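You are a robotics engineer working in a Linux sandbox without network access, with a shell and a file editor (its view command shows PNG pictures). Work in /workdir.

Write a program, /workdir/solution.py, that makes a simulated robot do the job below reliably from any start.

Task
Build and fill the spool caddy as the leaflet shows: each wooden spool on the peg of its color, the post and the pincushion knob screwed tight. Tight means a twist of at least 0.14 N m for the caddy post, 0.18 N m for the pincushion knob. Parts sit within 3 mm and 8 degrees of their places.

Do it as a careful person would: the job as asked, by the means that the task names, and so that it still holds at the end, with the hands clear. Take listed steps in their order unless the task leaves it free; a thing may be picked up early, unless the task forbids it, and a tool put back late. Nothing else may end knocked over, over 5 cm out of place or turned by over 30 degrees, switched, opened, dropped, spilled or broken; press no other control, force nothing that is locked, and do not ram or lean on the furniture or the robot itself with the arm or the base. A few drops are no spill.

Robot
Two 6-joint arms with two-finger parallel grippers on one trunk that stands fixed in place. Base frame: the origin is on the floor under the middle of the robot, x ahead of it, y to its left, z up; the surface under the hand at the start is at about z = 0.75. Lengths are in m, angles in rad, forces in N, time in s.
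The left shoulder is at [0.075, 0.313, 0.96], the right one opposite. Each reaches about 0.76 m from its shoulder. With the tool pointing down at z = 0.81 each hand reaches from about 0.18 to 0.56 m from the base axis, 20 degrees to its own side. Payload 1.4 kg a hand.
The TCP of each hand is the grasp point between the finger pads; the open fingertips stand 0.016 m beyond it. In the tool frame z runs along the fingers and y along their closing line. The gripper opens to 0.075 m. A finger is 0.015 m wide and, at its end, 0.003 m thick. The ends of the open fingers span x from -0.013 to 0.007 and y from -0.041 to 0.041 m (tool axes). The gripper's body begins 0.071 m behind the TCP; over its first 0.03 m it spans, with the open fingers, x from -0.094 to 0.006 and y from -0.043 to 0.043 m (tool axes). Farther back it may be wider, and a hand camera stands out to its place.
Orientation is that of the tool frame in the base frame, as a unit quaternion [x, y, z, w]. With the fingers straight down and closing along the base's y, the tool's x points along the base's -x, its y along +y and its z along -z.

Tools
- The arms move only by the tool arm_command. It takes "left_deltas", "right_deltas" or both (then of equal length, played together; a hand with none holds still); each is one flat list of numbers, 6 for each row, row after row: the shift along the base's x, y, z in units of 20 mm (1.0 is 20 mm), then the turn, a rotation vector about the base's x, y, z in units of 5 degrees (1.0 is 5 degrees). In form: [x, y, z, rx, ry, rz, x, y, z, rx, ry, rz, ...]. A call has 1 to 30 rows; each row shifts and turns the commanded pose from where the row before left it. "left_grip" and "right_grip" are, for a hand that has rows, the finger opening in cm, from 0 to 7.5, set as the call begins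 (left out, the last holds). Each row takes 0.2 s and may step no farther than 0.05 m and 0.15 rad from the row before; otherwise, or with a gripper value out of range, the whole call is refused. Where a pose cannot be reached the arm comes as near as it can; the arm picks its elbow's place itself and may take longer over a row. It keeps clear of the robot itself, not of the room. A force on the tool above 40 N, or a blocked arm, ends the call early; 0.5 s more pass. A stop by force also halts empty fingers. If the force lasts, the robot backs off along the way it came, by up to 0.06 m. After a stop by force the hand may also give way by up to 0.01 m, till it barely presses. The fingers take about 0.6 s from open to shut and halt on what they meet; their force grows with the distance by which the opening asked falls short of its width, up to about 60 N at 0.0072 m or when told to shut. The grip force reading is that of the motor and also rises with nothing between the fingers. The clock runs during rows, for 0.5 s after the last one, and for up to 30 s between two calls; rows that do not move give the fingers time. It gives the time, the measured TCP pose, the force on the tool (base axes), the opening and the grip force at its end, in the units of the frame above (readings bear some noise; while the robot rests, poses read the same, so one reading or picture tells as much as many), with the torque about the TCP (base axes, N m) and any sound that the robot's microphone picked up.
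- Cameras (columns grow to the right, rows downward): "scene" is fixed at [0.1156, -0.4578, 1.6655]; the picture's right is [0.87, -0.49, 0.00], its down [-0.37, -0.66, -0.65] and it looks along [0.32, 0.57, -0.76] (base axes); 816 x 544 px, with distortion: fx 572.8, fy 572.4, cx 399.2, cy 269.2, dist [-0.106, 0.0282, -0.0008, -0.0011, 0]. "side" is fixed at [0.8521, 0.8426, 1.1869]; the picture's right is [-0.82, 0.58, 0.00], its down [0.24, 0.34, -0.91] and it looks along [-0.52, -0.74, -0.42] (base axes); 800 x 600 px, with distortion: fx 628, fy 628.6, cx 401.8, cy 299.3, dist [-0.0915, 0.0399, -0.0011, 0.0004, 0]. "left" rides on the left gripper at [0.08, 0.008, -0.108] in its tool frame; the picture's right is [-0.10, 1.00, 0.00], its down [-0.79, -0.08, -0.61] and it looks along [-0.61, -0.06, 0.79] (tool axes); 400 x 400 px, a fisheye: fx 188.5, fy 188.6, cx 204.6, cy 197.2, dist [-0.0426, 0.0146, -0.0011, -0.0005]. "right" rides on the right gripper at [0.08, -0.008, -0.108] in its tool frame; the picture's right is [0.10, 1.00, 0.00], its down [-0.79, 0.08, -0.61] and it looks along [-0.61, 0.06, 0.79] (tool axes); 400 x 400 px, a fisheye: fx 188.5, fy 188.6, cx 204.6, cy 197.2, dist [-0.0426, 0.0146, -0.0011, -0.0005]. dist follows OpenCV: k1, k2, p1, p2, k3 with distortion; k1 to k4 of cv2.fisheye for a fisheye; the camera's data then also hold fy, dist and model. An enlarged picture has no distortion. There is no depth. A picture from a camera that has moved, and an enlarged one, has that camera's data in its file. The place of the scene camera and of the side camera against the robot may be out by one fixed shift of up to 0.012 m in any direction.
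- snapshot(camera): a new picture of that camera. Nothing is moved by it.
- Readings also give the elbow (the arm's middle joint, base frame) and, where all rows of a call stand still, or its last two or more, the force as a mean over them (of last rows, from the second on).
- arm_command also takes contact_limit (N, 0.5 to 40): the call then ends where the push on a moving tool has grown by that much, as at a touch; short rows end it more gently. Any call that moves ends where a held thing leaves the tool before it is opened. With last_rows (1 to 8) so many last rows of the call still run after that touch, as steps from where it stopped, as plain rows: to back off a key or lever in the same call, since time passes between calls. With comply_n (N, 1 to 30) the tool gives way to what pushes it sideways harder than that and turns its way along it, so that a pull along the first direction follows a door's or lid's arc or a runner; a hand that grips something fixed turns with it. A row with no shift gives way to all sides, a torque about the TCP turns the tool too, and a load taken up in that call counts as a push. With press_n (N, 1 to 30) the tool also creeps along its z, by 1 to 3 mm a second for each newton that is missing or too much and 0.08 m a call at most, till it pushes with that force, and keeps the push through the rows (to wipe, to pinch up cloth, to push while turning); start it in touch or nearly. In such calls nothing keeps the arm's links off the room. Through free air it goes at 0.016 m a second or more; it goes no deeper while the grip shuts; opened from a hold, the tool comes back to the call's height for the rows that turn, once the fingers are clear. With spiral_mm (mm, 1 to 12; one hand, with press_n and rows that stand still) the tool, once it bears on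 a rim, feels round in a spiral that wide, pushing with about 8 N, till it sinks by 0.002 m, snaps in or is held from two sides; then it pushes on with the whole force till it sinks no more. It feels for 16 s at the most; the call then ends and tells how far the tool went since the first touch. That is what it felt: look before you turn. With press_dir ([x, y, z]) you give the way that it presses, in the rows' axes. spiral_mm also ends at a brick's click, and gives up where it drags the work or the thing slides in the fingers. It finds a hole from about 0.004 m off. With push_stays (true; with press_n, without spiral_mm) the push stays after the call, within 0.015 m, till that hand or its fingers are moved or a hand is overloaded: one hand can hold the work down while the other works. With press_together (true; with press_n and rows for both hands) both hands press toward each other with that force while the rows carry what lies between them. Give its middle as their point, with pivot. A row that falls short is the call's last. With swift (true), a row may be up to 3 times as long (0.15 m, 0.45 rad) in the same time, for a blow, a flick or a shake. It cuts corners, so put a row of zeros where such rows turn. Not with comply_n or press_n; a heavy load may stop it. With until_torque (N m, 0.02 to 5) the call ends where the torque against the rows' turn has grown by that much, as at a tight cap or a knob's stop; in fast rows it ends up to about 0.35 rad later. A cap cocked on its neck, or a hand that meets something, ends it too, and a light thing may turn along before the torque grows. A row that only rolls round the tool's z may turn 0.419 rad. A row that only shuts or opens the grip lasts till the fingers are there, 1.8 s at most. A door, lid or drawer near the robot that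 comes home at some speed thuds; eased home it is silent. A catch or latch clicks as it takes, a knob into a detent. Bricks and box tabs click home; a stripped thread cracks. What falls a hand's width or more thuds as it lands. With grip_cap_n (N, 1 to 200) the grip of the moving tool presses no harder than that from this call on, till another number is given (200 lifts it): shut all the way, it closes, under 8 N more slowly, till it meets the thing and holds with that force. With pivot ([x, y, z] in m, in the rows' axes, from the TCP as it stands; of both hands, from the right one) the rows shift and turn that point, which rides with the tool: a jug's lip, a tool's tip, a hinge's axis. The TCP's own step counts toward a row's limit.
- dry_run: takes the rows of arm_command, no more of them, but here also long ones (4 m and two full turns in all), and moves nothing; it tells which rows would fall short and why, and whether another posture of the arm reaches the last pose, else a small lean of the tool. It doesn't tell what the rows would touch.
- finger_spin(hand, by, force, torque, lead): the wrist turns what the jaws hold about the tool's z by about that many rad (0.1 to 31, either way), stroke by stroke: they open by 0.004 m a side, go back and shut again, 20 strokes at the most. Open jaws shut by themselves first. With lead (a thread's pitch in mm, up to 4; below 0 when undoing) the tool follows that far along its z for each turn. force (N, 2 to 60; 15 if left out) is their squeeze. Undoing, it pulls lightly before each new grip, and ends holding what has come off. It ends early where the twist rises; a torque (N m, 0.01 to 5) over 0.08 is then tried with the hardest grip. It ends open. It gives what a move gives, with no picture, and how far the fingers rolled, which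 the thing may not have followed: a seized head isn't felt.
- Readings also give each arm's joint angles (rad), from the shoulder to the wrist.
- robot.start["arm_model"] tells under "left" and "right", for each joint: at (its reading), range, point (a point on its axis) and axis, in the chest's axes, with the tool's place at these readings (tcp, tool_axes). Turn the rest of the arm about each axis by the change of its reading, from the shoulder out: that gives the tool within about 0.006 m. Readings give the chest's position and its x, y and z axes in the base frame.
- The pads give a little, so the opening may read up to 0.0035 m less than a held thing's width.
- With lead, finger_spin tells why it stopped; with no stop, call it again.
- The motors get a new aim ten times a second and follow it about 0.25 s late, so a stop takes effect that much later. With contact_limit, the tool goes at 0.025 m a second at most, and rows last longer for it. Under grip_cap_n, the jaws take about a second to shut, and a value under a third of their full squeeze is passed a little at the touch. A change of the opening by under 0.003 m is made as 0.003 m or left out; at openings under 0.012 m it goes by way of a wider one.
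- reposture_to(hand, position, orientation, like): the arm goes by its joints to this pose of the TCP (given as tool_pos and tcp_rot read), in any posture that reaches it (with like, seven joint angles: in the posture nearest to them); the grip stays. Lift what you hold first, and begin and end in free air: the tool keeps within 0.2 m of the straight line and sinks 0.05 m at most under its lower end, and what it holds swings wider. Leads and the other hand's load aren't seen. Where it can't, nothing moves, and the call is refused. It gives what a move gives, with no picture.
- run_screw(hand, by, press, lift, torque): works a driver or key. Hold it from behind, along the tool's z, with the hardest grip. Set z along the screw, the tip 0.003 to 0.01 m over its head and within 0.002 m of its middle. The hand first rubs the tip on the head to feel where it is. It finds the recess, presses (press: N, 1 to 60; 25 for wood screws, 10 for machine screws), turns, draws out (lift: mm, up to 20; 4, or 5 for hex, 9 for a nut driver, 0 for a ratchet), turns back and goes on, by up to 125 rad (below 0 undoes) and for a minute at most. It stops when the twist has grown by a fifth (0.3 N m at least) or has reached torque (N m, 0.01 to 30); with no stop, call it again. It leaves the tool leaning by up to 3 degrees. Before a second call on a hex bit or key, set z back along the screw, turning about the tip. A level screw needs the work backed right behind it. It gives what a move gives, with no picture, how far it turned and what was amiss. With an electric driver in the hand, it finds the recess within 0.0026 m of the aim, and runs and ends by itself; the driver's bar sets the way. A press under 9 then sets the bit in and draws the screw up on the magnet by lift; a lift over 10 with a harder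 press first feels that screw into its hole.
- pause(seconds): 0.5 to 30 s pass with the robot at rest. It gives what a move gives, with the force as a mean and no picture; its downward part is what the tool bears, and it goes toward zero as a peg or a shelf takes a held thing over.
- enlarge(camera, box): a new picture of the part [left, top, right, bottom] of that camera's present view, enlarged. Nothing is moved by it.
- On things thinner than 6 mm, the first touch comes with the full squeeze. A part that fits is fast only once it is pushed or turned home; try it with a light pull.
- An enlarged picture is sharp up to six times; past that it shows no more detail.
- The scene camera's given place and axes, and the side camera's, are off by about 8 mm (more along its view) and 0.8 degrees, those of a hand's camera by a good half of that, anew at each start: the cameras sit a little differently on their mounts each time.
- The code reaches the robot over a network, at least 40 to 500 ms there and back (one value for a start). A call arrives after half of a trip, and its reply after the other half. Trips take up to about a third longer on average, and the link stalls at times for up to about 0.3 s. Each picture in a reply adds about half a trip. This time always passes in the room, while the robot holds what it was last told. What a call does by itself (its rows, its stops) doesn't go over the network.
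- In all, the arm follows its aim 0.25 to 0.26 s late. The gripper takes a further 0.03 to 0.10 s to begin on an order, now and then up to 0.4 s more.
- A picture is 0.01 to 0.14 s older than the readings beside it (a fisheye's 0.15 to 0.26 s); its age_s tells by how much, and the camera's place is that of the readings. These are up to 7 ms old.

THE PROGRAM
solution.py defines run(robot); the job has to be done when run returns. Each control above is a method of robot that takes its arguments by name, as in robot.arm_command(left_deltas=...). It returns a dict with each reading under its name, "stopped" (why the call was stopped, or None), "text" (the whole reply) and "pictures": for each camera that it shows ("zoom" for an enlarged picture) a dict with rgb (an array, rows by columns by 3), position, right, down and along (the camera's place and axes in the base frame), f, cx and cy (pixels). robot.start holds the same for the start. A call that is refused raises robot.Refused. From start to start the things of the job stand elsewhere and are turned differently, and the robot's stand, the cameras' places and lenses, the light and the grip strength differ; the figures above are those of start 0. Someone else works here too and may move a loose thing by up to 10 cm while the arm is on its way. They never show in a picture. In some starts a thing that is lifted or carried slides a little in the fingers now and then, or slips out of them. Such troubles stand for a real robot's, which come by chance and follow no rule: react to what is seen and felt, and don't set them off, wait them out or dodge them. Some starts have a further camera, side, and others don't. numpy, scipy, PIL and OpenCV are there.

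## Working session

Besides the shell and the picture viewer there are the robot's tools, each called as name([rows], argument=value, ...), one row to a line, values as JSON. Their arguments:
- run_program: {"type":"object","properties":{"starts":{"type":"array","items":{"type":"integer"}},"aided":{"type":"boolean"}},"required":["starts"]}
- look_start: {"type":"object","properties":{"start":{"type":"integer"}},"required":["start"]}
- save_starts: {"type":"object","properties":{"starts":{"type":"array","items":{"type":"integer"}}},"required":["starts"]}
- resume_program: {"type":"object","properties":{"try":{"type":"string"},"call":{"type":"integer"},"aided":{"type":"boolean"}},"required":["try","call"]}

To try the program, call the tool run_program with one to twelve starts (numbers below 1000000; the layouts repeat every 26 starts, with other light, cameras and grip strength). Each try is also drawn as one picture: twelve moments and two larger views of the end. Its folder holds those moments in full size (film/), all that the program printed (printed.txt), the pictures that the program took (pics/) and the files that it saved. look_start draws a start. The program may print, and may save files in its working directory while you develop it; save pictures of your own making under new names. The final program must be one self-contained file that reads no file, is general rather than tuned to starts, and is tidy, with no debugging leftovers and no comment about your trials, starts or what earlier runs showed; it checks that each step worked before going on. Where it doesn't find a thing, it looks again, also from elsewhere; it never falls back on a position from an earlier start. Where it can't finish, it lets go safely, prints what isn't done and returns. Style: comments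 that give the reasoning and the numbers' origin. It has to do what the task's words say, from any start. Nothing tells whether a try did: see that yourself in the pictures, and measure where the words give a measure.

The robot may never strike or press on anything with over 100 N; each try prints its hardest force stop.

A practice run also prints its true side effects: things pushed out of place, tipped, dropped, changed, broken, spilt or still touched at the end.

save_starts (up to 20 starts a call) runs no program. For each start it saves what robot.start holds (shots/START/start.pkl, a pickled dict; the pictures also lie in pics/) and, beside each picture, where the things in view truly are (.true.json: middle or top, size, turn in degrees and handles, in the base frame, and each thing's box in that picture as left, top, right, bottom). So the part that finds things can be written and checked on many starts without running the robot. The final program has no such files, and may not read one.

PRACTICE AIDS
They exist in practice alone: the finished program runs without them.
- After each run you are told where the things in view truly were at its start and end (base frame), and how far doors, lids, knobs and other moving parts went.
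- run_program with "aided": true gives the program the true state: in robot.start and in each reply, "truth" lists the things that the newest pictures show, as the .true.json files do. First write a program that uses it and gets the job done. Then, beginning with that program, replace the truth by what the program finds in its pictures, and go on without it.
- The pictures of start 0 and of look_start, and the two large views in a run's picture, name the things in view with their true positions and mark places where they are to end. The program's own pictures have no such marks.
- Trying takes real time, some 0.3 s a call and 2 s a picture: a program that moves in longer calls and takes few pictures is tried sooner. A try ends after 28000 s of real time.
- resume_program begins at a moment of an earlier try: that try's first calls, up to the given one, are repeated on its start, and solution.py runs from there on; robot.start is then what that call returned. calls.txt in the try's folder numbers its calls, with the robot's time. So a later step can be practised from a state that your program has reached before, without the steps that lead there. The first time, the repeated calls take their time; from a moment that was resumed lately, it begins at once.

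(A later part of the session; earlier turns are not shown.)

```bash
cd /workdir && cat src/35_finding.py src/40_arm.py
```

```text
# ---------------------------------------------------------------------------------------------
# Finding things in pictures without knowing where they are.
# ---------------------------------------------------------------------------------------------

LEVEL = doubt((0.01, 0.01, 0.002), (0.005, 0.005, 0.05))      # what is known of a thing that stands on the table


def level_map(view, image, centre, count, cell, z):
    """A picture laid flat on the level z, count cells each way from centre: places, values, in sight."""
    steps = np.arange(-count, count + 1) * cell
    places = np.stack(np.meshgrid(centre[0] + steps, centre[1] + steps, [z], indexing='ij'), -1)[:, :, 0]
    pixels = view.project(places)
    shown = view.shows(pixels)
    return places, sample(image, pixels) * shown, shown


def ring_of_colours(view, near, radius, z):
    """The base's rough pose within radius of near, by the ring of colours on the level z, or None."""
    cell, rim = 4 * MM, 17      # the ring's radius is 17 cells
    count, discs = int(radius / cell), {}
    for colour in PEG_COLOURS[:-1]:
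        places, patch, _ = level_map(view, view.likeness(colour), near, count + rim, cell, z)
        # A disc is a round patch with none of its colour around it.
        discs[colour] = cv2.GaussianBlur(patch, (0, 0), 2.0) - cv2.GaussianBlur(patch, (0, 0), 6.0)
    most, T = 0.5, None
    for yaw in np.arange(0, 360, 6) * DEG:
        votes = 0
        for colour, disc in discs.items():
            i, j = rim + np.round(turn(2, yaw)[:2, :2] @ PEGS[colour] * MM / cell).astype(int)
            votes = votes + np.minimum(disc[i:i + 2 * count + 1, j:j + 2 * count + 1], 0.3)
        i, j = np.unravel_index(votes.argmax(), votes.shape)
        if votes[i, j] > most:
            most, T = votes[i, j], shift(*places[i + rim, j + rim, :2], TABLE) @ turn(2, yaw)
    return T


def find_base(view, near, radius):
    """The fit of the empty base within radius of near, or None. The camera's pose may be degrees off."""
    T = ring_of_colours(view, near, radius, TABLE + 0.02)
    if T is None:
        return None
    # The middles of the discs bring the tilt near enough for the edges to take over.
    seen = []
    for colour in PEG_COLOURS[:-1]:
        peg = np.r_[PEGS[colour] * MM, 0.02]
        places, patch, _ = level_map(view, view.likeness(colour), carry(T, peg[None])[0], 12, 2 * MM, TABLE + 0.02)
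        if (patch > 0.2).sum() > 100:       # half a disc
            seen.append((peg, view.project(places[patch > 0.2].mean(0))))
    if len(seen) >= 3:
        pegs, middles = map(np.array, zip(*seen))
        scatter = 1.5 * MM * view.scale(T[:3, 3])

        def misfit(step):
            return np.r_[(view.project(carry(nudged(T, step), pegs)) - middles).ravel() / scatter, step / np.repeat([0.02, 0.07], 3)]
        T = nudged(T, least_squares(misfit, np.zeros(6), loss='soft_l1', x_scale=0.01).x)
    fit = Fit([(view, BASE)], T, doubt(0.02, 0.1), reaches=(10, 8, 6, 4, 3, 2, 2))
    return fit if fit.support > 0.4 else None


def find_leaflet(views, base):
    """The pose of the leaflet's foot. It stands behind the base and is paler than what is around it."""
    yaw, behind, aside = grid(heading_of(base[:3, 3]) + np.arange(-90, 91, 3) * DEG, np.arange(0.08, 0.22, 0.01), np.arange(-0.12, 0.121, 0.01))
    poses = shift(*base[:3, 3]) @ turn(2, yaw) @ shift(behind, aside)
    points, tangents, _ = LEAFLET.edges(None, 0.03)
    outward = np.cross(SHEET[:3, 2], tangents)
    paler = 0
    for view in views:
        inside, outside = (view.project(carry(poses, points + side * 0.01 * outward)) for side in (-1, 1))
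        pale = view.blurred(1.0).min(2)
        paler = paler + (np.clip(sample(pale, inside) - sample(pale, outside), -30, 30) * view.shows(inside) * view.shows(outside)).mean(1)
    fit = Fit([(view, LEAFLET) for view in views], poses[paler.argmax()], LEVEL, reaches=(8, 6, 4, 3, 2))
    return on_table(fit.T) if fit.support > 0.3 else None


def find_boards(views, base):
    """The poses of the boards around the base: squares of their wood's colour."""
    cell, count = 4 * MM, 140
    maps = [level_map(view, view.likeness('board'), base[:3, 3], count, cell, TABLE + BOARD_HEIGHT) for view in views]
    wood = np.float32(sum(m[1] for m in maps) / np.maximum(sum(m[2] for m in maps), 1))
    yaws = np.arange(0, 90, 3) * DEG
    places = np.stack(np.mgrid[-40:41, -40:41], -1) * cell
    squares = [np.abs(places @ turn(2, yaw)[:2, :2]).max(2) / BOARD_HALF for yaw in yaws]
    fill = np.array([cv2.filter2D(wood, -1, (s < 1) / (s < 1).sum() - (abs(s - 1.1) < 0.1) / (abs(s - 1.1) < 0.1).sum()) for s in squares])
    places, boards = maps[0][0], []
    while fill.max() > 0.2:
        k, i, j = np.unravel_index(fill.argmax(), fill.shape)
        guess = shift(*places[i, j, :2], TABLE) @ turn(2, yaws[k])
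        boards.append(on_table(Fit([(view, BOARD) for view in views], guess, LEVEL, reaches=(5, 3, 2)).T))
        fill[:, length(places - places[i, j]) < 1.8 * BOARD_HALF] = 0
    return boards


def sightings(view, kind, centre, radius):
    """Where within radius of centre a part of this kind may be: patches of its colour, as (clearness, place)."""
    likeness = view.likeness(kind.colour)
    if kind.colour == 'white':
        # The table is of the same tint, but darker.
        pale = view.rgb.min(2)
        around = cv2.medianBlur(pale, 2 * min(int(0.04 * view.scale(centre)), 60) + 1)
        likeness = likeness * np.float32(np.clip((pale / (around + 1.0) - 1.08) / 0.12, 0, 1))
    cell = 1.5 * MM
    places, likeness, _ = level_map(view, likeness, centre, int(radius / cell), cell, centre[2] + 0.018)
    size = 0.6 * kind.shape.radius / cell
    patches = cv2.GaussianBlur(likeness, (0, 0), size) - 0.7 * cv2.GaussianBlur(likeness, (0, 0), 2.5 * size)
    found = []
    while len(found) < 3 and patches.max() > 0.05:
        found.append((patches.max(), places.reshape(-1, 3)[patches.argmax()]))
        patches[length(places - found[-1][1]) < 2 * kind.shape.span] = 0
    return found


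def coloured(view, shape, T, finishes, others=()):
    """Whether these finishes show where the shape at T should have them."""
    spots = colour_spots(view, shape, T, others)
    likeness = np.hstack([[]] + [sample(view.likeness(finish), spots[finish]) for finish in finishes if finish in spots])
    return len(likeness) > 5 and likeness.mean() > 0.3


def refit(view, kind, T, radius, others=(), angle=0.1):
    """The fit of a part that is known to within radius, or None if it is not there."""
    T, _ = slide(view, kind.shape, T, radius, others)
    fit = Fit([(view, kind.shape)], T, doubt(0.006, angle), others)
    return fit if fit.support > kind.support and fit.seen > 15 and coloured(view, kind.shape, fit.T, [kind.colour], others) else None


def best_fit(*fits):
    return max(filter(None, fits), key=lambda fit: fit.support, default=None)


def recognise(view, kind, near, radius, others=()):
    """The fit of a part that stands, lies or leans with its middle within radius of near, or None."""
    shape = kind.shape

    def tried(middle, heading, tilt, radius):
        T, agreement = slide(view, shape, shape.placed(middle, heading, tilt), radius, others, stride=4)
        return agreement, shape.middle(T), heading, tilt

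    def best(trials):
        return max(trials, key=lambda trial: trial[0])

    # Headings are so fine that a part's ends are at most 4 mm from where they are tried.
    step = min(8 * MM / shape.span, 30 * DEG)
    headings = np.arange(0, np.pi / 2, step) if kind is TIER_KIND else [0.0]
    fit = refit(view, kind, shape.placed(*best(tried(near, heading, 0, radius) for heading in headings)[1:]), 2 * MM, others)
    if fit and fit.support > kind.support + 0.2 or kind is TIER_KIND:
        return fit
    fits = [fit]
    for tilt in (30, 60, 90) if kind.either_end else (90,) if kind is POST_KIND else (45, 85, 125):
        # Opposite leanings look much alike, so both halves of the compass are followed up.
        for half in (0, np.pi):
            trial = best(tried(near, half + heading, tilt * DEG, radius) for heading in np.arange(0, np.pi, step))
            for size in step * np.array([0.5, 0.4, 0.2]):
                trial = best(tried(trial[1], trial[2] + i * size, trial[3] + j * size, 3 * MM) for i, j in zip(*grid((0, -1, 1), (0, -1, 1))))
            fits.append(refit(view, kind, shape.placed(*trial[1:]), 2 * MM, others))
    return best_fit(*fits)


def refit_held(view, kind, T, tool, others=()):
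    """The fit of a held part, or None. It may have slid in the fingers, or swung about the line between them."""
    fits = [refit(view, kind, T, 5 * MM, others)]
    if not fits[0] or fits[0].support < kind.support + 0.15:
        swung = tool @ PAD @ turn(1, np.arange(-90, 91, 7.5) * DEG) @ inverse(tool @ PAD) @ T
        T, _ = max((slide(view, kind.shape, T, 0.012, others, stride=3) for T in swung), key=lambda trial: trial[1])
        fits.append(refit(view, kind, T, 2 * MM, others))
    return best_fit(*fits)


def register(view, shape, T, radius, others=()):
    """Corrects the view's pose so that it shows the shape at T. Gives that correction, or None if it is not there."""
    before = view.T
    view.T = T @ inverse(slide(view, shape, T, radius, others)[0]) @ view.T
    fit = Fit([(view, shape)], T, doubt(0.005, (0.012, 0.012, 0.03)), others)
    view.T = T @ inverse(fit.T) @ view.T
    return view.T @ inverse(before) if fit.support > 0.35 and fit.seen > 50 else None

# ---------------------------------------------------------------------------------------------
# The arms. Lengths are those of robot.start["arm_model"]. Joints are counted alike for both
# arms: yaw, three pitches, wrist yaw and roll, all zero with the upper arm upright and the
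# forearm and fingers pointing ahead.
# ---------------------------------------------------------------------------------------------

SHOULDER_OUT, UPPER_ARM, FOREARM, WRIST_LINK = 0.02, 0.264, (0.245, 0.06), 0.0741
WRIST_TO_TOOL = shift(x=0.1662, z=-0.044) @ turn(1, np.pi / 2)
# The arm's ranges less a margin. The elbow stays 18 degrees short of straight: near full
# stretch the robot's own solver hunts, and the hand wanders by centimetres.
JOINT_LOW = np.array([-1.9, -1.45, -1.02, -1.47, -1.35, -1.98])
JOINT_HIGH = np.array([1.9, 1.98, 1.35, 1.47, 1.35, 1.98])
# Friction and play make a joint stop short, by an amount that repeats only if it always arrives
# slowly and from the same side. So exact moves begin at this offset from their goal: about 13 mm
# above it, with the sideways shifts of shoulder and wrist cancelling.
LEAD_IN = np.array([0.012, -0.028, -0.012, 0.032, -0.03, 0.024])

# The motors act as springs (N m/rad); with these figures the force read is the force asked, to 2 N.
STIFFNESS = np.array([80.0, 80.0, 80.0, 10.0, 10.0, 10.0])
# How far the links give for each N m and half the play of each gear (rad), as calibration usually finds them.
USUAL_SAG, USUAL_PLAY = np.array([0, 0.75, 1.4, 5.5, 7.0, 0]) * 1e-3, np.array([3.0, 1.3, 0.4, 0.7, 1.9, 1.0]) * 1e-3
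PAD = shift(z=0.010)        # the middle of what the pads bear on, in the tool frame
WIDEST = 0.075


def hand_balls(opening):
    """The hand as balls (x, y, z, radius) in the tool frame, in clusters of eight.

    Fingers follow their outline; body and camera are as the task gives them.
    """
    z, across, outer = grid([16, 12, 7, 2, -4, -12, -21, -31, -42, -55, -69], np.linspace(0, 1, 4), [0, 1])
    flare = np.interp(z, [-71, -20.9, 12.15, 16], [-85, -34.7, -8.9, 3])
    thickness = np.interp(z, [-71, -40.9, -12.4, 14.1, 16], [24, 19.4, 7.8, 3, 2])
    fingers = both_fingers(np.c_[6 + across * (flare - 6), outer * thickness, z] * MM, opening)
    fingers = np.c_[np.vstack(fingers), np.tile(np.clip(0.06 * (2 - z), 0, 4), 2) * MM]
    z, around = grid([-95, -135], np.arange(8) * np.pi / 4)
    body = np.c_[-44 + 28 * np.cos(around), 28 * np.sin(around), z, 24 + 0 * z]
    camera_and_wrist = [(80, 0, -110, 17), (60, 0, -112, 12), (42, 0, -112, 12), (24, 0, -112, 12),
                        (-44, 0, -166, 45), (-44, 0, -190, 45), (-44, 0, -215, 45), (-44, 0, -240, 45)]
    return np.r_[fingers, np.r_[body, camera_and_wrist] * MM]


def links(q, mount):
    """Frames of the six joints, then the tool's pose."""
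    q = np.moveaxis(q, -1, 0)
    steps = (turn(2, q[0]), shift(x=SHOULDER_OUT) @ turn(1, q[1]), shift(z=UPPER_ARM) @ turn(1, q[2]),
             shift(x=FOREARM[0], z=FOREARM[1]) @ turn(1, q[3]), shift(x=WRIST_LINK) @ turn(2, q[4]),
             turn(0, q[5]), WRIST_TO_TOOL)
    frames = [pose(position=mount)]
    for step in steps:
        frames.append(frames[-1] @ step)
    return frames[1:]


def joints_for(T, mount):
    """Joints that put the tool at T with the elbow up; a straight elbow where T is out of reach."""
    wrist = T @ inverse(WRIST_TO_TOOL)
    x, y, z = np.moveaxis(wrist[..., :3, 3] - mount, -1, 0)
    yaw = np.arctan2(y, x)
    wrist = turn(2, -yaw) @ wrist
    side, pitch = np.arcsin(np.clip(wrist[..., 1, 0], -1, 1)), np.arctan2(-wrist[..., 2, 0], wrist[..., 0, 0])
    wrist = turn(2, -side) @ turn(1, -pitch) @ wrist
    x, z = np.hypot(x, y) - SHOULDER_OUT - WRIST_LINK * np.cos(pitch), z + WRIST_LINK * np.sin(pitch)
    span, forearm = np.hypot(x, z), np.hypot(*FOREARM)
    shoulder = np.arctan2(x, z) - np.arccos(np.clip((span ** 2 + UPPER_ARM ** 2 - forearm ** 2) / (2 * span * UPPER_ARM), -1, 1))
    both = np.arctan2(FOREARM[1], FOREARM[0]) - np.arctan2(z - UPPER_ARM * np.cos(shoulder), x - UPPER_ARM * np.sin(shoulder))
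    return np.stack([yaw, shoulder, both - shoulder, wrap(pitch - both), side,
                     np.arctan2(wrist[..., 2, 1], wrist[..., 1, 1])], -1)


def gravity_load(q):
    """Torque of the arm's weight on each joint (N m), from rough masses; only its trend matters."""
    frames = links(q, np.zeros(3))
    places = [frame[..., :3, 3] for frame in frames]
    lumps = [(1.47, (places[1] + places[2]) / 2), (0.98, (places[2] + places[3]) / 2), (0.47, (places[3] + places[4]) / 2),
             (0.4, places[4]), (0.7, carry(frames[6], np.array([[-0.03, 0, -0.09]]))[..., 0, :])]
    load = np.zeros(np.shape(q))
    for joint, axis in ((1, 1), (2, 1), (3, 1), (4, 2), (5, 0)):
        moment = sum(mass * np.cross(place - places[joint], -9.81 * UP) for mass, place in lumps[joint - 1:])
        load[..., joint] = (moment * frames[joint][..., :3, axis]).sum(-1)
    return load


def camera_pose(picture):
    axes = np.array([picture['right'], picture['down'], picture['along']], float).T
    return pose(Rotation.from_matrix(axes).as_matrix(), picture['position'])


class Arm:
    """One arm: what its motors read, how its links truly stand, and what it was last told.

    A joint truly stands at reading + offset + sag * load - play * way, where way is the sign of
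    its last motion, and the whole arm stands a little askew. Friction leaves the reading short of
    the command by lag. The figures below are typical ones; calibration and use refine them.
    """

    def __init__(self, name, start):
        self.name, self.side = name, 1 if name == 'left' else -1
        self.mount = np.array([0.06, 0.3 * self.side, 0.96])
        self.offset, self.sag, self.play, self.askew = np.zeros(6), USUAL_SAG, USUAL_PLAY, np.eye(4)
        self.lag = np.array([[-3.5, -16, -20, -15, -13, -11], [3.5, 20, 12, 12, 13, 11]]) * 1e-3
        self.way = np.ones(6)
        self.note(start)
        self.told, self.goal = self.read(self.q), self.q
        self.camera_read = inverse(self.told) @ camera_pose(start['pictures'][name])
        self.camera = self.camera_read      # its true place on the hand, once that is measured
        self.grip = self.opening
        # At home the hand is drawn back and high, out of the other's way, and its camera overlooks the table.
        home = pose(position=self.mount) @ turn(2, 0.45 * self.side) @ shift(0.24, 0, 0.08)
        self.home = joints_for(home @ tool_facing(-0.9 * self.side, 28 * DEG), self.mount)

    def note(self, reply):
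        rotation = Rotation.from_quat(reply[self.name + '_tcp_rot']).as_matrix()
        self.q = joints_for(pose(rotation, reply[self.name + '_tool_pos']), self.mount)
        self.opening, self.force, self.moment = (np.array(reply[self.name + key]) for key in ('_opening', '_force', '_moment'))

    def read(self, q):
        return links(q, self.mount)[-1]

    def bent(self, q):
        return q + self.offset + self.sag * gravity_load(q)

    def true(self, q):
        return self.askew @ self.read(self.bent(q))

    @property
    def now(self):
        """The reading with the play taken out: what goals are given in."""
        return self.q - self.play * self.way

    @property
    def tool(self):
        return self.true(self.now)

    @property
    def holding(self):
        """Whether something keeps the fingers from where they were told to go."""
        return self.opening > self.grip + 0.0025

    def solve(self, T):
        q = joints_for(inverse(self.askew) @ T, self.mount) - self.offset
        return q - self.sag * gravity_load(q)

    def margin(self, q):
        """How far (rad) the tightest joint is inside its range."""
        return np.minimum(q - JOINT_LOW, JOINT_HIGH - q).min(-1)

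    def motion(self, q, point):
        """How a point that rides with the tool shifts and turns for each joint (6 joints x 6)."""
        rider = inverse(self.true(q)) @ pose(position=point)
        return between(self.true(q) @ rider, self.true(q + 1e-4 * np.eye(6)) @ rider) / 1e-4

    def share(self, point, step, free, exact):
        """Changes of the free joints that come nearest to this step of a riding point, each part as exact as given."""
        effect = self.motion(self.now, point).T * free / exact[:, None]
        return np.linalg.solve(effect.T @ effect + np.eye(6) / 0.04 ** 2, effect.T @ (step / exact))

    def pressing(self, goals, point, force):
        """These goals, overdrawn so that the springs press straight down at point with this force."""
        return np.array([q - force * self.motion(q, point)[:, 2] / STIFFNESS for q in goals])

    def hulls(self):
        """Convex pieces that hold the arm as it stands, fingers first."""
        frames = self.askew @ np.array(links(self.bent(self.now), self.mount))
        root = np.array([(7, 20, -71), (7, 0, -71), (-85, 0, -71)]) * MM
        pieces = [carry(frames[6], finger) for finger in both_fingers(np.r_[FINGER, root], self.opening)]
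        around = np.arange(16) * np.pi / 4
        body = np.c_[-0.044 + 0.052 * np.cos(around), 0.052 * np.sin(around), np.repeat([-0.071, -0.19], 8)]
        camera = np.r_[ball(self.camera[:3, 3], 0.025), ball(-0.11 * UP, 0.015)]
        joints = [ball(frame[:3, 3], 0.065) for frame in frames[[0, 2, 3, 4]]]
        return pieces + [np.r_[a, b] for a, b in zip(joints, joints[1:])] + [carry(frames[6], body), carry(frames[6], camera)]

    def line(self, T, speed=0.08, start=None):
        """Goals, one a row (0.2 s), that take the tool straight to T."""
        begin = self.true(self.goal) if start is None else start
        step = between(begin, T)
        count = int(max(length(step[:3]) / speed, length(step[3:]) / (5 * speed)) / 0.2) + 1
        return self.solve(nudged(begin, np.arange(1, count + 1)[:, None] / count * step))

    def sweep(self, q, start=None):
        """Goals that take the joints evenly to q, at the pace that a row allows."""
        begin = self.goal if start is None else start
        tools = self.read(np.linspace(begin, q, 21))
        steps = between(tools[:-1], tools[1:])
        count = int(20 * max(length(steps[:, :3]).max() / 0.036, length(steps[:, 3:]).max() / 0.115)) + 1
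        return np.linspace(begin, q, count + 1)[1:]

    def commands(self, goals, rests):
        """Poses to command, from the last one on: each joint is led by its lag and play."""
        path = np.vstack([self.goal, goals])
        commands = []
        for i, q in enumerate(goals):
            # A joint is turned round only for a motion that is worth it.
            ahead = path[i + 1:i + 6] - path[i]
            back = ((q - path[i]) * self.way < 0) & ((ahead * self.way).min(0) < -0.001)
            self.way = np.where(back, -self.way, self.way)
            commands.append(q + self.way * self.play + np.where(self.way > 0, self.lag[1], self.lag[0]))
        told = [self.told]
        for T in self.read(np.array(commands)):
            step = between(told[-1], T)
            count = int(max(length(step[:3]) / 0.049, length(step[3:]) / 0.147)) + 1
            told += list(nudged(told[-1], np.arange(1, count + 1)[:, None] / count * step))
        self.goal, self.told = goals[-1], told[-1]
        return np.array(told + [self.told] * rests)

    def learn_lag(self, led):
        """After a lead-in through free air, what is left between command and reading is the lag."""
        side, joints = (self.way > 0).astype(int), np.arange(6)
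        left = joints_for(self.told, self.mount) - self.q
        self.lag[side, joints] += 0.6 * led * np.clip(left - self.lag[side, joints], -0.012, 0.012)
```

```bash
cd /workdir && cat src/45_calibration.py src/50_rig.py src/55_world.py
```

```text
def place_camera(arm, views):
    """Finds the camera's true place on the hand from (view, outline) of the fingers at several openings."""
    guess, _ = slide(*views[-1], np.eye(4), 0.014)
    fit = Fit(views, guess, doubt(0.005, 0.007), reaches=(14, 10, 8, 6, 4, 3, 2, 2))
    if fit.support < 0.4:
        raise Trouble(f'the {arm.name} fingers are not to be made out')
    arm.camera = inverse(fit.T) @ arm.camera_read


def calibrate(arms, sightings, base):
    """Sets the arms' errors such that all sightings of the base agree, and gives its pose.

    For each arm, a sighting holds its joints, their ways, the base's pose from the camera, and a weight.
    """
    sightings = [[np.array(column) for column in zip(*own)] for own in sightings]
    cameras = [arm.camera for arm in arms]
    # Likely sizes of the unknowns, in mm and mrad.
    size = 1e-3 * np.r_[25, 25, 2, 20, np.tile(np.r_[     # the base: x, y, z, yaw; then for each arm:
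        12, 15, 12, 50, 40, 60,             # offsets
        0, 0.4, 0.7, 1.5, 4, 1,             # sag, for each N m
        0.5, 0.7, 0.4, 0.5, 0.6, 0.5,       # play
        0.3, 0.3, 0.3, 5, 5, 5,             # the camera's place, beyond what the fingers showed
        8, 4, 4, 5, 8, 0], 2)]              # the arm's stand, which leans back by about 20 mrad

    def adopt(x):
        x = x * size
        for arm, own, camera in zip(arms, x[4:].reshape(2, 5, 6), cameras):
            arm.offset, arm.sag, arm.play = own[0], USUAL_SAG + own[1], USUAL_PLAY + own[2]
            arm.camera = inverse(nudged(np.eye(4), own[3])) @ camera
            arm.askew = nudged(pose(position=arm.mount) @ turn(1, -0.02), own[4]) @ pose(position=-arm.mount)
        return shift(*(base[:3, 3] + x[:3])) @ turn(2, yaw_of(base) + x[3])

    def misfit(x):
        T = adopt(x)
        errors = [(weight @ between(arm.true(q - arm.play * way) @ arm.camera @ seen, T)[..., None]).ravel()
                  for arm, (q, way, seen, weight) in zip(arms, sightings)]
        return np.concatenate(errors + [x])

    rough = least_squares(misfit, np.zeros(len(size))).x
    return adopt(least_squares(misfit, rough, loss='soft_l1', f_scale=2.0).x)


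# ---------------------------------------------------------------------------------------------
# The robot as a whole: moving and taking pictures.
# ---------------------------------------------------------------------------------------------

def raw_pixels(lens, slopes):
    """Where rays with these slopes (x/z, y/z) fall in a camera's own, distorted picture."""
    r = np.maximum(length(slopes), 1e-9)[:, None]
    k = lens.get('dist', np.zeros(2))
    angle = np.arctan(r) if lens.get('model') == 'fisheye' else np.minimum(r, 1.2)
    return slopes / r * angle * (1 + k[0] * angle ** 2 + k[1] * angle ** 4) * lens['f'] + [lens['cx'], lens['cy']]


class Rig:
    def __init__(self, robot):
        self.robot = robot
        self.arms = [Arm(name, robot.start) for name in ('left', 'right')]
        self.lenses = robot.start['pictures']
        self.fixed = {name: camera_pose(lens) for name, lens in self.lenses.items() if name in ('scene', 'side')}
        self.cameras = [name for name in ('scene', 'left', 'right', 'side') if name in self.lenses]

    def call(self, tool, **arguments):
        try:
            reply = getattr(self.robot, tool)(**arguments)
        except self.robot.Refused as refusal:
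            raise Trouble(f'{tool} was refused: {refusal}') from refusal
        for arm in self.arms:
            arm.note(reply)
        return reply

    def move(self, arm, goals=None, grip=None, settle=2):
        """Runs the arm through these goals and rests for settle rows; grip is the opening (m) from the start on."""
        told = arm.commands(np.array([arm.goal] if goals is None else goals), settle)
        rows = between(told[:-1], told[1:]) / np.repeat([0.02, 5 * DEG], 3)
        if grip is not None:
            arm.grip = float(np.clip(grip, 0, WIDEST))
        for part in np.array_split(rows, (len(rows) + 29) // 30):
            order = {arm.name + '_deltas': part.ravel().tolist()}
            if grip is not None:
                order[arm.name + '_grip'], grip = 100 * arm.grip, None
            reply = self.call('arm_command', **order)
            if reply['stopped'] or 'out of reach' in reply['text']:
                self.regain(arm)
                raise Trouble(f"the {arm.name} arm was stopped: {reply['stopped'] or 'it cannot go on that way'}")

    def regain(self, arm):
        """Rows count from the last command, which is unknown after a stop; so give a known one."""
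        arm.goal, arm.told = arm.now, shift(z=0.005) @ arm.read(arm.q)
        self.call('reposture_to', hand=arm.name, position=arm.told[:3, 3].tolist(),
                  orientation=Rotation.from_matrix(arm.told[:3, :3]).as_quat().tolist())

    def arrive(self, arm, q, before=(), led=np.ones(6), grip=None):
        """Goes through the goals in before and comes to rest at q, the joints in led by the lead-in."""
        via = q + led * LEAD_IN
        self.move(arm, [*before, *arm.sweep(via, before[-1] if len(before) else None), via, *np.linspace(via, q, 4)[1:]], grip)
        arm.learn_lag(led)

    def cameras_from(self, arm):
        """All cameras, this arm's first."""
        return sorted(self.cameras, key=lambda name: name != arm.name)

    def camera(self, name):
        return self.fixed[name] if name in self.fixed else next(arm.tool @ arm.camera for arm in self.arms if arm.name == name)

    def enlarge(self, name, T, points):
        """An enlarged picture that holds these points, from the camera now at T."""
        local = carry(inverse(T), points)
        slopes = np.clip(local[:, :2] / np.maximum(local[:, 2:], 0.02), -1.3, 1.3)
        (x0, y0), (x1, y1) = slopes.min(0), slopes.max(0)
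        corners = raw_pixels(self.lenses[name], np.array([(x0, y0), (x0, y1), (x1, y0), (x1, y1)]))
        size = np.array(self.lenses[name]['rgb'].shape[1::-1])
        low = np.clip([corners[:2, 0].max(), corners[::2, 1].max()], 0, size)
        high = np.clip([corners[2:, 0].min(), corners[1::2, 1].min()], 0, size)
        half = np.maximum(high - low, size / 5.5) / 2       # past six times a picture only gets blurred
        middle = np.clip((low + high) / 2, half, size - half)
        box = [int(round(edge)) for edge in np.r_[middle - half, middle + half]]
        return self.robot.enlarge(camera=name, box=box)['pictures']['zoom']

    def look(self, name, points):
        """An enlarged view of these points."""
        picture = self.enlarge(name, self.camera(name), points)
        for arm in self.arms:
            if arm.name == name:
                # The picture's pose is a finer and later reading of the joints than the last reply.
                arm.q = joints_for(camera_pose(picture) @ inverse(arm.camera_read), arm.mount)
        return self.masked(name, picture, points.mean(0))

    def masked(self, name, picture, point):
        """A view from the camera as it now stands, with the arms masked where they are in front of point."""
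        view = View(picture, self.camera(name))
        for arm in self.arms:
            for piece in arm.hulls()[:2] if arm.name == name else arm.hulls():
                depths = (piece - view.eye) @ view.T[:3, 2]
                if arm.name == name:
                    view.cover(piece, 3)
                elif depths.min() > 0.02 and length(piece - view.eye).min() < length(point - view.eye):
                    view.cover(piece, int(2 * MM * view.scale(point)) + 1)
        return view


# ---------------------------------------------------------------------------------------------
# What is known about the table and the things on it.
# ---------------------------------------------------------------------------------------------

@dataclass(eq=False)
class Seat:
    """Where a part belongs on its host: the pose there, and how far up the peg reaches from that."""
    host: 'Thing'
    T: np.ndarray
    peg: float

    @property
    def pose(self):
        return self.host.T @ self.T


@dataclass(eq=False)
class Thing:
    kind: Kind
    seats: list = ()            # the seats that it may take
    T: np.ndarray = None        # None while it is not known where it is
    seat: Seat = None           # the seat that it has taken
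    press: float = 0.0          # for a part with a thread: the push (N) under which it is tightened
    tight: bool = False

    @property
    def middle(self):
        return self.kind.shape.middle(self.T)

    @property
    def done(self):
        return self.seat is not None and (self.tight or not self.press)


def distances(points, solid):
    """Signed distances to a cylinder (pose, (radius, half height)) or a box (pose, three half sides)."""
    T, half = solid
    local = np.abs((points - T[:3, 3]) @ T[:3, :3])
    if len(half) == 2:
        local = np.stack([np.hypot(local[..., 0], local[..., 1]), local[..., 2]], -1)
    return length(np.maximum(local - half, 0)) + np.minimum((local - half).max(-1), 0)


def gaps(poses, balls, solids, within):
    """For each pose of a body made of balls, its gap to each solid; within for those that are farther."""
    clusters = balls.reshape(-1, 8, 4)
    middles = clusters[..., :3].mean(1)
    reach = (length(clusters[..., :3] - middles[:, None]) + clusters[..., 3]).max(1)
    middles = carry(poses, middles)
    found = np.full((len(poses), len(solids)), within)
    for k, solid in enumerate(solids):
        i, j = np.nonzero(distances(middles, solid) - reach < within)
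        if len(i):
            np.minimum.at(found[:, k], i, (distances(carry(poses[i], clusters[j, :, :3]), solid) - clusters[j, :, 3]).min(1))
    return found


def solids_of(kind, T):
    return [(T @ shift(x, y, (low + high) / 2), (r, (high - low) / 2)) for x, y, r, low, high in np.array(kind.bulk) * MM]


def balls_of(kind, T):
    """A part as rings of balls, in the frame that T is given in."""
    bulk = np.array(kind.bulk) * MM
    piece, level, around = grid(np.arange(len(bulk)), [0, 0.5, 1], np.arange(8) * np.pi / 4)
    x, y, r, low, high = bulk[piece].T
    return np.c_[carry(T, np.c_[x + 0.9 * r * np.cos(around), y + 0.9 * r * np.sin(around), low + level * (high - low)]), 0.1 * r]


class World:
    def __init__(self):
        self.base = base = Thing(BASE_KIND)
        # The base slips on the table at about 0.2 N m, and 0.055 N m later for each newton on it. Turned
        # until it slips under these pushes, either thread gets about 0.35 N m, twice what is asked.
        self.post = Thing(POST_KIND, [Seat(base, shift(z=0.02), 0.0138)], press=3.0)
        self.tier = tier = Thing(TIER_KIND, [Seat(base, shift(z=0.0997), 0.0299)])
        self.knob = Thing(KNOB_KIND, [Seat(tier, shift(z=0.0177), 0.0122)], press=2.0)
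        spools = [Thing(SPOOL_KINDS[colour], [Seat(base, shift(*PEGS[colour] * MM, 0.0201), 0.0293)])
                  for colour in ('green', 'yellow', 'orange', 'red', 'white', 'purple', 'blue')]
        pins = [Seat(tier, shift(*pin * MM, 0.0068), 0.014) for pin in PINS]
        # In the order of the leaflet's steps.
        self.parts = [self.post, *spools, tier, self.knob, *[Thing(BOBBIN_KIND, pins[:3]) for _ in range(3)], Thing(THIMBLE_KIND, pins[3:])]
        self.boards, self.leaflet = [], None

    def things(self, *without):
        return [thing for thing in (self.base, *self.parts) if thing.T is not None and thing not in without]

    def shapes(self, *without):
        return [(thing.kind.shape, thing.T) for thing in self.things(*without)]

    def loose(self, near, radius):
        """The parts not yet seated that are within radius of near, nearest first."""
        parts = sorted((part for part in self.parts if part.T is not None and not part.seat), key=lambda part: length(part.middle - near))
        return [part for part in parts if length(part.middle - near) < radius]

    def caddy(self):
        """The shape of the caddy as far as it is built."""
        parts = self.riding(self.base)
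        return Shape(*[body for part in parts for body in part.kind.shape.moved(*(inverse(self.base.T) @ part.T)[:3, 3] / MM)])

    def free_seats(self, part):
        return [seat for seat in part.seats if not any(other.seat is seat for other in self.parts)]

    def ready_for(self, part):
        """Whether what the part rests on is in place."""
        below = self.post if part is self.tier else part.seats[0].host
        return below is self.base or below.done

    def riding(self, host):
        """The host and all that is seated on it."""
        return [host] + [rider for part in self.parts if part.seat and part.seat.host is host for rider in self.riding(part)]

    def follow(self, host, T):
        """Takes in that the base or the tier is now at T; the tier turns on its own, but shifts with the base."""
        move, spin = pose(position=(T - host.T)[:3, 3] * [1, 1, 0]), about(host.T[:3, 3], turn(2, yaw_of(T) - yaw_of(host.T)))
        for thing in self.riding(self.base):
            thing.T = move @ (spin if thing in self.riding(host) else np.eye(4)) @ thing.T

    def ground(self, points):
        """Height of the table, board or base under these points."""
        heights = np.full(points.shape[:-1], TABLE)
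        for board in self.boards:
            heights[np.abs((points - board[:3, 3]) @ board[:3, :2]).max(-1) < BOARD_HALF] = TABLE + BOARD_HEIGHT
        heights[length((points - self.base.T[:3, 3])[..., :2]) < 0.084] = TABLE + 0.02
        return heights

    def solids(self, *without):
        """All that a hand has to miss. Tops count 1 mm low, since a fingertip may graze them."""
        solids = [(shift(z=TABLE - 0.501), (2.0, 2.0, 0.5)),
                  (shift(z=TABLE), (0.15, 0.5, 0.24)),      # the beam that the arms stand on
                  (shift(y=1.2), (2.0, 0.5, 2.0)), (shift(y=-1.2), (2.0, 0.5, 2.0))]        # furniture beside the table
        solids += [(board, (BOARD_HALF, BOARD_HALF, BOARD_HEIGHT - MM)) for board in self.boards]
        if self.leaflet is not None:
            solids.append((self.leaflet @ SHEET @ shift(z=-0.1), SHEET_HALF + [0.002, 0.002, 0.101]))
        return solids + [solid for thing in self.things(*without) for solid in solids_of(thing.kind, thing.T)]

    def settled(self, kind, T, eye):
        """A part's measured pose, put right by what is known: it stands straight and on the ground."""
        shape, axis = kind.shape, T[:3, 2] * (-1 if kind.either_end and T[2, 2] < 0 else 1)
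        tilt, middle = np.arccos(np.clip(axis[2], -1, 1)), shape.middle(T)
        T = shape.placed(middle, yaw_of(T)) if tilt < 7 * DEG else shape.placed(middle, heading_of(axis), tilt)
        rims = carry(T, shape.rims)
        for ground in self.ground(rims), self.ground(middle):
            # One picture tells the distance only to 3 or 4 %, so that is what gives way.
            above = (rims[:, 2] - ground).min()
            if abs(above) < 0.04 * (eye - middle)[2]:
                return pose(position=lowered(pose(position=middle), eye, above)[:3, 3] - middle) @ T
        return T
```

```bash
cd /workdir && cat src/60_planning.py
```

```text
# ---------------------------------------------------------------------------------------------
# Planning: many hand poses are tried in thought, and the least strained and cramped one is taken.
# Costs are in points: about 1 for a plain move, above 4 for an awkward one, inf for none.
# ---------------------------------------------------------------------------------------------

HOVER = 0.045       # the hand looks from this high above a grasp: the fingertips clear a spool's top
LET_GO = 0.009      # how much wider than a part the fingers open to leave it
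HEADINGS = np.arange(0, 360, 10) * DEG

# How the hand may lean at a grip point, and the cost of each. For parts at the limit of its reach it
# lies flat and takes them short and high, with the very tips, so that its camera clears the table.
PLAIN, STRETCHED = np.arange(-45, 66, 5) * DEG, np.arange(50, 65, 2) * DEG
LEANS = np.r_[tool_facing(0, PLAIN), shift(-0.004, 0, 0.005) @ tool_facing(0, STRETCHED)] @ inverse(PAD)
LEAN_COSTS = np.r_[0 * PLAIN, 1.5 + 0 * STRETCHED]


@dataclass
class Grasp:
    arm: Arm
    tool: np.ndarray
    held: np.ndarray        # the part's pose in the tool frame
    width: float
    opening: float
    cost: float


@dataclass
class Step:
    """Carry a part to goal, which is a seat's pose or a free spot; or first turn the caddy clockwise by spin."""
    part: Thing
    grasp: Grasp
    goal: np.ndarray
    cost: float
    seat: Seat = None
    spin: float = 0.0


def ways_to_take(kind, T):
    """Families of grasps with level fingers: (tools, the part's poses once gripped, widths, costs, girth)."""
    shape, middle, tilt, leaning = kind.shape, kind.shape.middle(T), tilt_of(T), heading_of(T[:3, 2])
    heights, widths = np.array(kind.grips).T * MM
    girth, grips, leans = kind.girth * MM, np.arange(len(heights)), np.arange(len(LEANS))
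    if tilt < 15 * DEG:
        grip, heading, lean = grid(grips, HEADINGS, leans)
        turned = shape.placed(middle, heading)
        yield (turned @ shift(z=heights[grip]) @ LEANS[lean], T if kind is TIER_KIND else turned,
               widths[grip], 0.15 * grip + LEAN_COSTS[lean], girth)
        return
    flat = abs(tilt - np.pi / 2) < 12 * DEG
    grip, end, back, lean = grid(grips, [0, 1][:1 + kind.either_end], [0, np.pi], leans)
    lying = shape.placed(middle, leaning + np.pi * end, np.where(end, np.pi - tilt, tilt))
    points = (lying @ shift(z=heights[grip]))[:, :3, 3]
    # A part that lies flat may be taken askew: it swings into line as the fingers close.
    for skew in np.array([0, -15, 15, -30, 30, -45, 45] if flat else [0]) * DEG:
        yield (pose(position=points) @ turn(2, leaning + back + skew) @ LEANS[lean], about(points, turn(2, skew)) @ lying,
               widths[grip], 0.15 * grip + LEAN_COSTS[lean] + 3 * abs(skew), girth / np.cos(skew) + min(shape.height, 0.03) * abs(np.tan(skew)))
    if flat and kind.either_end:
        # It may also be taken by its two ends.
        side, skew, lean = grid([-np.pi / 2, np.pi / 2], np.array([0, -15, 15]) * DEG, leans)
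        yield (pose(position=middle + 0.002 * UP) @ turn(2, leaning + side + skew) @ LEANS[lean], about(middle, turn(2, skew)) @ T,
               shape.height + 0 * side, 0.5 + LEAN_COSTS[lean] + 3 * abs(skew), shape.height + 0.2 * girth)


class Planner:
    def __init__(self, world, arms):
        self.world, self.arms = world, arms
        self.dice, self.whim = np.random.default_rng(0), 0.0        # after a failure, whim brings other grasps up
        self.slack = 0.0        # the hand's balls are generous; where nothing else works they may overlap things by this much

    def solids(self, arm, *without):
        """The world's solids and the other hand, at home; the robot keeps its hands well apart."""
        other = next(other for other in self.arms if other is not arm)
        return self.world.solids(*without) + [(other.true(other.home) @ shift(-0.02, 0, -0.11), (0.13, 0.15))]

    def strain(self, arm, tools):
        """Cost of the postures. Near a joint's end or with a twisted wrist the arm is least exact."""
        costs = np.full(len(tools), np.inf)
        near = np.nonzero(arm.margin(joints_for(tools, arm.mount)) > -0.15)[0]
        q = arm.solve(tools[near])
        margin = np.minimum(arm.margin(q), arm.margin(arm.solve(shift(z=HOVER) @ tools[near])))
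        costs[near] = np.where(margin > 0.02, 1.5 * np.clip(1 - margin / 0.25, 0, 1) ** 2 + np.abs(q[:, 4:]) @ [0.4, 0.15], np.inf)
        return costs

    def cramp(self, tools, opening, solids, own=(), rises=(0, 0.012, 0.026, HOVER)):
        """Cost of coming straight down to these poses: each solid nearer than 9 mm counts; own only bar the way."""
        poses = (shift(z=np.array(rises))[:, None] @ tools).reshape(-1, 4, 4)
        gap = gaps(poses, hand_balls(opening), [*own, *solids], 9 * MM).reshape(len(rises), len(tools), -1).min(0)
        ground = np.array([len(half) == 3 and T[2, 2] > 0.99 for T, half in solids])
        costs = (1 - gap[:, len(own):] / (9 * MM)) ** 2 @ np.where(ground, 0.3, 2.5)
        gap[:, len(own):] += self.slack
        return np.where(gap.min(1) > 0.5 * MM, costs, np.inf)

    def blindness(self, arm, tools, points, solids):
        """Cost of the camera's view of these points: how many stretches of the sight line are barred."""
        eyes = (tools @ arm.camera)[:, :3, 3]
        line = eyes[:, None] + np.linspace(0.2, 0.85, 8)[:, None] * (points - eyes)[:, None]
        return 1.5 * np.any([distances(line, solid).min(1) < 2 * MM for solid in solids], 0)

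    def grasps(self, part, T):
        """For each arm and each way that the part can sit in its hand, the best grasp at T."""
        best = {}
        for arm in self.arms:
            solids, own = self.solids(arm, part), solids_of(part.kind, T)
            for tools, gripped, widths, liking, girth in ways_to_take(part.kind, T):
                helds, costs = inverse(tools) @ gripped, self.strain(arm, tools) + liking + self.whim * self.dice.random(len(tools))
                able = np.nonzero(costs < np.inf)[0]
                if not len(able):
                    continue
                costs[able] += 0.5 * self.blindness(arm, shift(z=HOVER) @ tools[able], part.kind.shape.middle(T), solids)
                # The hand comes down within 2 mm; less room than 7 mm a side is a last resort.
                for room, dislike in ((0.014, 0.0), (0.007, 1.5)):
                    opening = min(girth + room, WIDEST)
                    for i, cost in zip(able, costs[able] + dislike + self.cramp(tools[able], opening, solids, own)):
                        key = arm, np.round(helds[i] * 300).astype(int).tobytes()
                        if cost < (best[key].cost if key in best else np.inf):
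                            best[key] = Grasp(arm, tools[i], helds[i], widths[i], opening, cost)
        return list(best.values())

    def adjusted(self, part, grasp, before):
        """The grasp, planned for the part at before, moved along to where it now is; None if that will not do."""
        if part.T is None:
            return None
        arm, middle, axis = grasp.arm, part.kind.shape.middle(before), part.T[:3, 2]
        axis = -axis if part.kind.either_end and axis @ before[:3, 2] < 0 else axis
        swing = (wrap(yaw_of(part.T) - yaw_of(before), np.pi / 2) if part.kind is TIER_KIND
                 else heading_of(axis) - heading_of(before[:3, 2]) if tilt_of(before) > 15 * DEG else 0.0)
        tools = (pose(position=part.middle) @ turn(2, swing) @ pose(position=-middle) @ grasp.tool)[None]
        cost = self.strain(arm, tools) + self.cramp(tools, grasp.opening, self.solids(arm, part), solids_of(part.kind, part.T))
        alike = length(part.middle - middle) < 0.012 and axis @ before[:3, 2] > np.cos(10 * DEG)
        return replace(grasp, tool=tools[0], cost=0.0) if alike and cost[0] < grasp.cost + 1.5 else None

    def carrying(self, part, grasps, goal, seat=None, yaws=HEADINGS):
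        """The best step that sets the part down at goal, turned about the vertical by one of yaws; or None."""
        yaws = np.arange(4) * np.pi / 2 if seat and part.kind is TIER_KIND else np.array(yaws)
        goals, best = about(part.kind.shape.middle(goal), turn(2, yaws)) @ goal, None
        for arm in self.arms:
            own = [grasp for grasp in grasps if grasp.arm is arm]
            if not own:
                continue
            which, yaw = grid(np.arange(len(own)), np.arange(len(yaws)))
            tools = goals[yaw] @ inverse(np.array([grasp.held for grasp in own]))[which]
            costs = self.strain(arm, tools) + np.array([grasp.cost for grasp in own])[which] + self.whim * self.dice.random(len(tools))
            if seat:
                # At a pitch near 40 degrees the camera has the best view of part and peg.
                costs += 1.2 * np.abs(np.arctan2(-tools[:, 2, 0], -tools[:, 2, 2]) - 40 * DEG)
            solids, order = self.solids(arm, part), np.argsort(costs)
            for batch in np.array_split(order, len(order) // 100 + 1):
                batch = batch[costs[batch] < (best.cost if best else np.inf)]
                if not len(batch):
                    break
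                opening = max(own[k].width for k in which[batch]) + LET_GO
                totals = costs[batch] + self.cramp(tools[batch], opening, solids)
                if seat:
                    lift = (seat.peg + 0.004) * UP
                    totals += self.blindness(arm, pose(position=lift) @ tools[batch], goal[:3, 3] + lift, solids)
                if totals.min() < (best.cost if best else np.inf):
                    i = batch[totals.argmin()]
                    best = Step(part, own[which[i]], goals[yaw[i]], totals.min(), seat)
        return best

    def seating(self, part, grasps, limit):
        """The step that seats the part for less than limit, if need be after a turn of the caddy; or None."""
        world = self.world
        base, seats = world.base.T, world.free_seats(part)
        turnable = world.post.tight and length(seats[0].T[:2, 3]) > 0 and grasps
        for spin in np.arange(0, 360 if turnable else 1, 45) * DEG:
            world.follow(world.base, base @ turn(2, -spin))
            steps = [self.carrying(part, grasps, seat.pose, seat) for seat in seats]
            world.follow(world.base, base)
            step = min(filter(None, steps), key=lambda step: step.cost, default=None)
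            if step and step.cost < limit:
                step.spin = spin
                return step
        return None

    def spots(self, part, rotation):
        """Poses at which a part turned like this can rest on flat, free ground, nearest to the base first."""
        world, shape = self.world, part.kind.shape
        points = np.stack(grid(np.arange(0.24, 0.7, 0.045), np.arange(-0.45, 0.6, 0.045), [TABLE]), -1)
        # The table's edges are not known; close to the base and the boards it is sure to be there.
        away = length(points - world.base.T[:3, 3])
        sure = np.any([away < 0.27] + [length(points - board[:3, 3]) < 0.16 for board in world.boards], 0)
        points = points[sure][np.argsort(away[sure])]
        body = carry(pose(rotation), shape.rims - shape.height / 2 * UP)
        reach = length(body[:, :2]).max()
        around = world.ground(points[:, None] + (reach + 0.008) * turn(2, HEADINGS)[:, :3, 0])
        points[:, 2] = around[:, 0]
        room = np.min([distances(points + 0.015 * UP, solid) for solid in world.solids(part)[1:] if len(solid[1]) == 2 or solid[1][2] > 0.1], 0)
        points = points[(np.ptp(around, axis=1) == 0) & (room > reach + 0.03) & (length(points - part.middle) > 0.05)]
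        return pose(rotation, points - body[:, 2].min() * UP) @ shift(z=-shape.height / 2)

    def staging(self, part, grasps, goals, onward):
        """The step to one of these resting poses that is best, counting the step that onward finds from there."""
        options = []
        for goal in goals:
            step = self.carrying(part, grasps, goal)
            following = step and onward(step.goal)
            if following:
                step.cost += following.cost + following.spin
                options.append(step)
                if len(options) == 5:
                    break
        return min(options, key=lambda step: step.cost, default=None)

    def fetching(self, part, grasps, limit):
        """For a part that lies beyond a grasp that stands it up: the step that lays it down better."""
        lying, options = turn(1, np.pi / 2)[:3, :3], []
        for goal in self.spots(part, lying):
            middle = part.kind.shape.middle(goal)
            standing = shift(*middle[:2], self.world.ground(middle))
            for arm in self.arms:
                # Close to an arm and in line with it, the hand can lean back as well as forward.
                toward = middle - arm.mount
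                if length(toward[:2]) < 0.42 and len(options) < 8:
                    for swing in np.array([0, 180, -40, 40, 140, 220]) * DEG:
                        T = part.kind.shape.placed(middle, heading_of(toward) + swing, np.pi / 2)
                        step = self.carrying(part, grasps, T, yaws=[0.0])
                        if step:
                            there = self.grasps(part, T)
                            direct = self.seating(part, there, limit)
                            following = direct or self.carrying(part, there, standing)
                            if following:
                                step.cost += following.cost + (0 if direct else 3)
                                options.append(step)
                                break
        return min(options, key=lambda step: step.cost, default=None)

    def next_step(self, part, limit):
        """The next step toward the part's seat: straight there, or by way of a spot where it is taken anew."""
        grasps = self.grasps(part, part.T)
        for limit in (limit, 2 * limit, np.inf) if grasps else ():
            step = (self.seating(part, grasps, limit)
                    or self.staging(part, [grasp for grasp in grasps if grasp.cost < limit], self.spots(part, np.eye(3)),
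                                    lambda T: self.seating(part, self.grasps(part, T), limit))
                    or tilt_of(part.T) > 15 * DEG and self.fetching(part, [grasp for grasp in grasps if grasp.cost < limit], limit))
            if step:
                return step
        return None

    def aside(self, part, grasps):
        """The step that just sets the part down on a free spot, standing if it can; or None."""
        for rotation in (np.eye(3), turn(1, np.pi / 2)[:3, :3]):
            step = self.staging(part, grasps, self.spots(part, rotation), lambda T: Step(part, None, T, 0.0))
            if step:
                return step
        return None

    def clearing(self, part):
        """The step that takes away a loose part which keeps the hand from this one; or None."""
        others = [(other, other.T) for other in self.world.loose(part.middle, 0.22) if other is not part]
        culprit = None
        for other, _ in others:
            other.T = None
            if self.grasps(part, part.T):
                culprit = other
                break
        for other, T in others:
            other.T = T
        return culprit and self.aside(culprit, self.grasps(culprit, culprit.T))

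    def stands(self, arm, count):
        """Joint settings, as unlike as can be, from which the hand's camera sees the base; the nearest first."""
        middle = self.world.base.T[:3, 3] + 0.02 * UP
        heading, pitch, distance, high, wide = self.dice.uniform(
            [-100 * DEG, -30 * DEG, 0.26, 0.1, -0.3], [100 * DEG, 45 * DEG, 0.48, 0.5, 0.3], (4000, 5)).T
        cameras = tool_facing(heading_of(middle - arm.mount) + heading, pitch) @ arm.camera
        sight = (cameras[:, :3, :3] @ unit(np.c_[wide, -high, np.ones_like(wide)])[..., None])[..., 0]
        q = arm.solve(pose(cameras[:, :3, :3], middle - distance[:, None] * sight) @ inverse(arm.camera))
        q = q[(arm.margin(q) > 0.05) & (np.abs(q[:, 4:]) < [0.9, 1.5]).all(1)]
        # An arm that is not yet calibrated may be 3 cm off, and parts that are not yet found may stand 12 cm tall.
        tools, solids = arm.true(q), self.solids(arm, self.world.base) + [(shift(z=TABLE), (2.0, 2.0, 0.085))]
        q = q[(gaps(tools, hand_balls(WIDEST), solids, 0.06).min(1) == 0.06) & (self.blindness(arm, tools, middle, solids[:-1]) == 0)]
        if len(q) < count:
            raise Trouble(f'the {arm.name} hand has no room to look round')
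        chosen = [q[np.abs(q - q.mean(0)).sum(1).argmin()]]
        while len(chosen) < count:
            chosen.append(q[length((q[:, None] - chosen) * [2, 1.5, 1.5, 1, 1, 0.5]).min(1).argmax()])
        ordered = [arm.goal]
        while chosen:
            ordered.append(chosen.pop(int(np.abs(chosen - ordered[-1]).max(1).argmin())))
        return ordered[1:]

    def turning(self, part):
        """The best grasp for turning a seated part clockwise, and how far one stroke from it can go."""
        kind, best = part.kind, (np.inf, None, 0.0)
        for arm in self.arms:
            for (height, width), pitch in ((grip, pitch) for grip in np.array(kind.grips) * MM for pitch in np.arange(30, 56, 5) * DEG):
                tools = pose(position=part.T[:3, 3] + height * UP) @ tool_facing(HEADINGS, pitch) @ inverse(PAD)
                costs = self.strain(arm, tools)
                able, opening = costs < np.inf, kind.girth * MM + 0.018
                if able.any():
                    costs[able] += self.cramp(tools[able], opening, self.solids(arm, part), solids_of(kind, part.T))
                for count in range(3, 12):
                    strokes = np.array([np.roll(costs, k) for k in range(count + 1)])
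                    # Long strokes save time; the thickest grip passes on the most torque.
                    totals = strokes.max(0) + 22 / count - 200 * width
                    i = totals.argmin()
                    if totals[i] < best[0]:
                        best = totals[i], Grasp(arm, tools[i], inverse(tools[i]) @ part.T, width, opening, totals[i]), count * 10 * DEG
        if best[1] is None:
            raise Trouble(f'no hand can turn the {kind.name}')
        return best[1:]

    def route(self, arm, T, load=None, floor=None):
        """Goals that take the hand, and its load (part, pose in the hand), up, across and down to T."""
        balls = np.r_[hand_balls(arm.opening), hand_balls(arm.grip)[:176]]
        solids = self.solids(arm, *load[:1]) if load else self.solids(arm)
        if load:
            balls = np.r_[balls, balls_of(load[0].kind, load[1])]
        if floor:
            solids.append((shift(z=floor - 0.5), (2.0, 2.0, 0.5)))
        ends, best = np.array([arm.true(arm.goal), T]), (np.inf, None)
        for rise, pull in zip(*grid([0, 0.03, 0.06, 0.1, 0.15, 0.22], [0, 0.06, 0.15])):
            if 4 * (rise + pull) > best[0]:
                continue
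            # Both ends are raised above the lower one's level, and drawn in toward the shoulder.
            lifts = np.maximum(ends[:, 2, 3].min() + rise - ends[:, 2, 3], 0)
            tops = pose(position=lifts[:, None] * UP - pull * unit((ends[:, :3, 3] - arm.mount) * [1, 1, 0])) @ ends
            up, down = arm.line(tops[0], 0.12), arm.line(T, 0.12, tops[1])
            goals = np.r_[up, arm.sweep(arm.solve(tops[1]), up[-1]), down]
            if arm.margin(goals).min() < min(arm.margin(arm.goal), 0) - 0.03:
                continue
            # The arm trails and cuts corners by up to 15 mm. Only at the very ends is it as exact as planned.
            poses = arm.true(np.linspace(np.r_[[arm.goal], goals[:-1]], goals, 3, axis=1)[:, 1:].reshape(-1, 6))
            wanted = np.minimum(0.6 * length(between(poses[:, None], ends) * np.repeat([1, 0.1], 3)).min(1) - 2 * MM, 0.025)
            short = np.maximum(wanted[:, None] - gaps(poses, balls, solids, 0.025), 0).max(0)
            cost = ((short / 0.012) ** 2).sum() + 4 * (rise + pull)
            if cost < best[0]:
                best = cost, goals, short.max()
        if best[1] is None or best[2] > 0.025:
            raise Trouble(f'the {arm.name} hand has no clear way')
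        return best[1]
```

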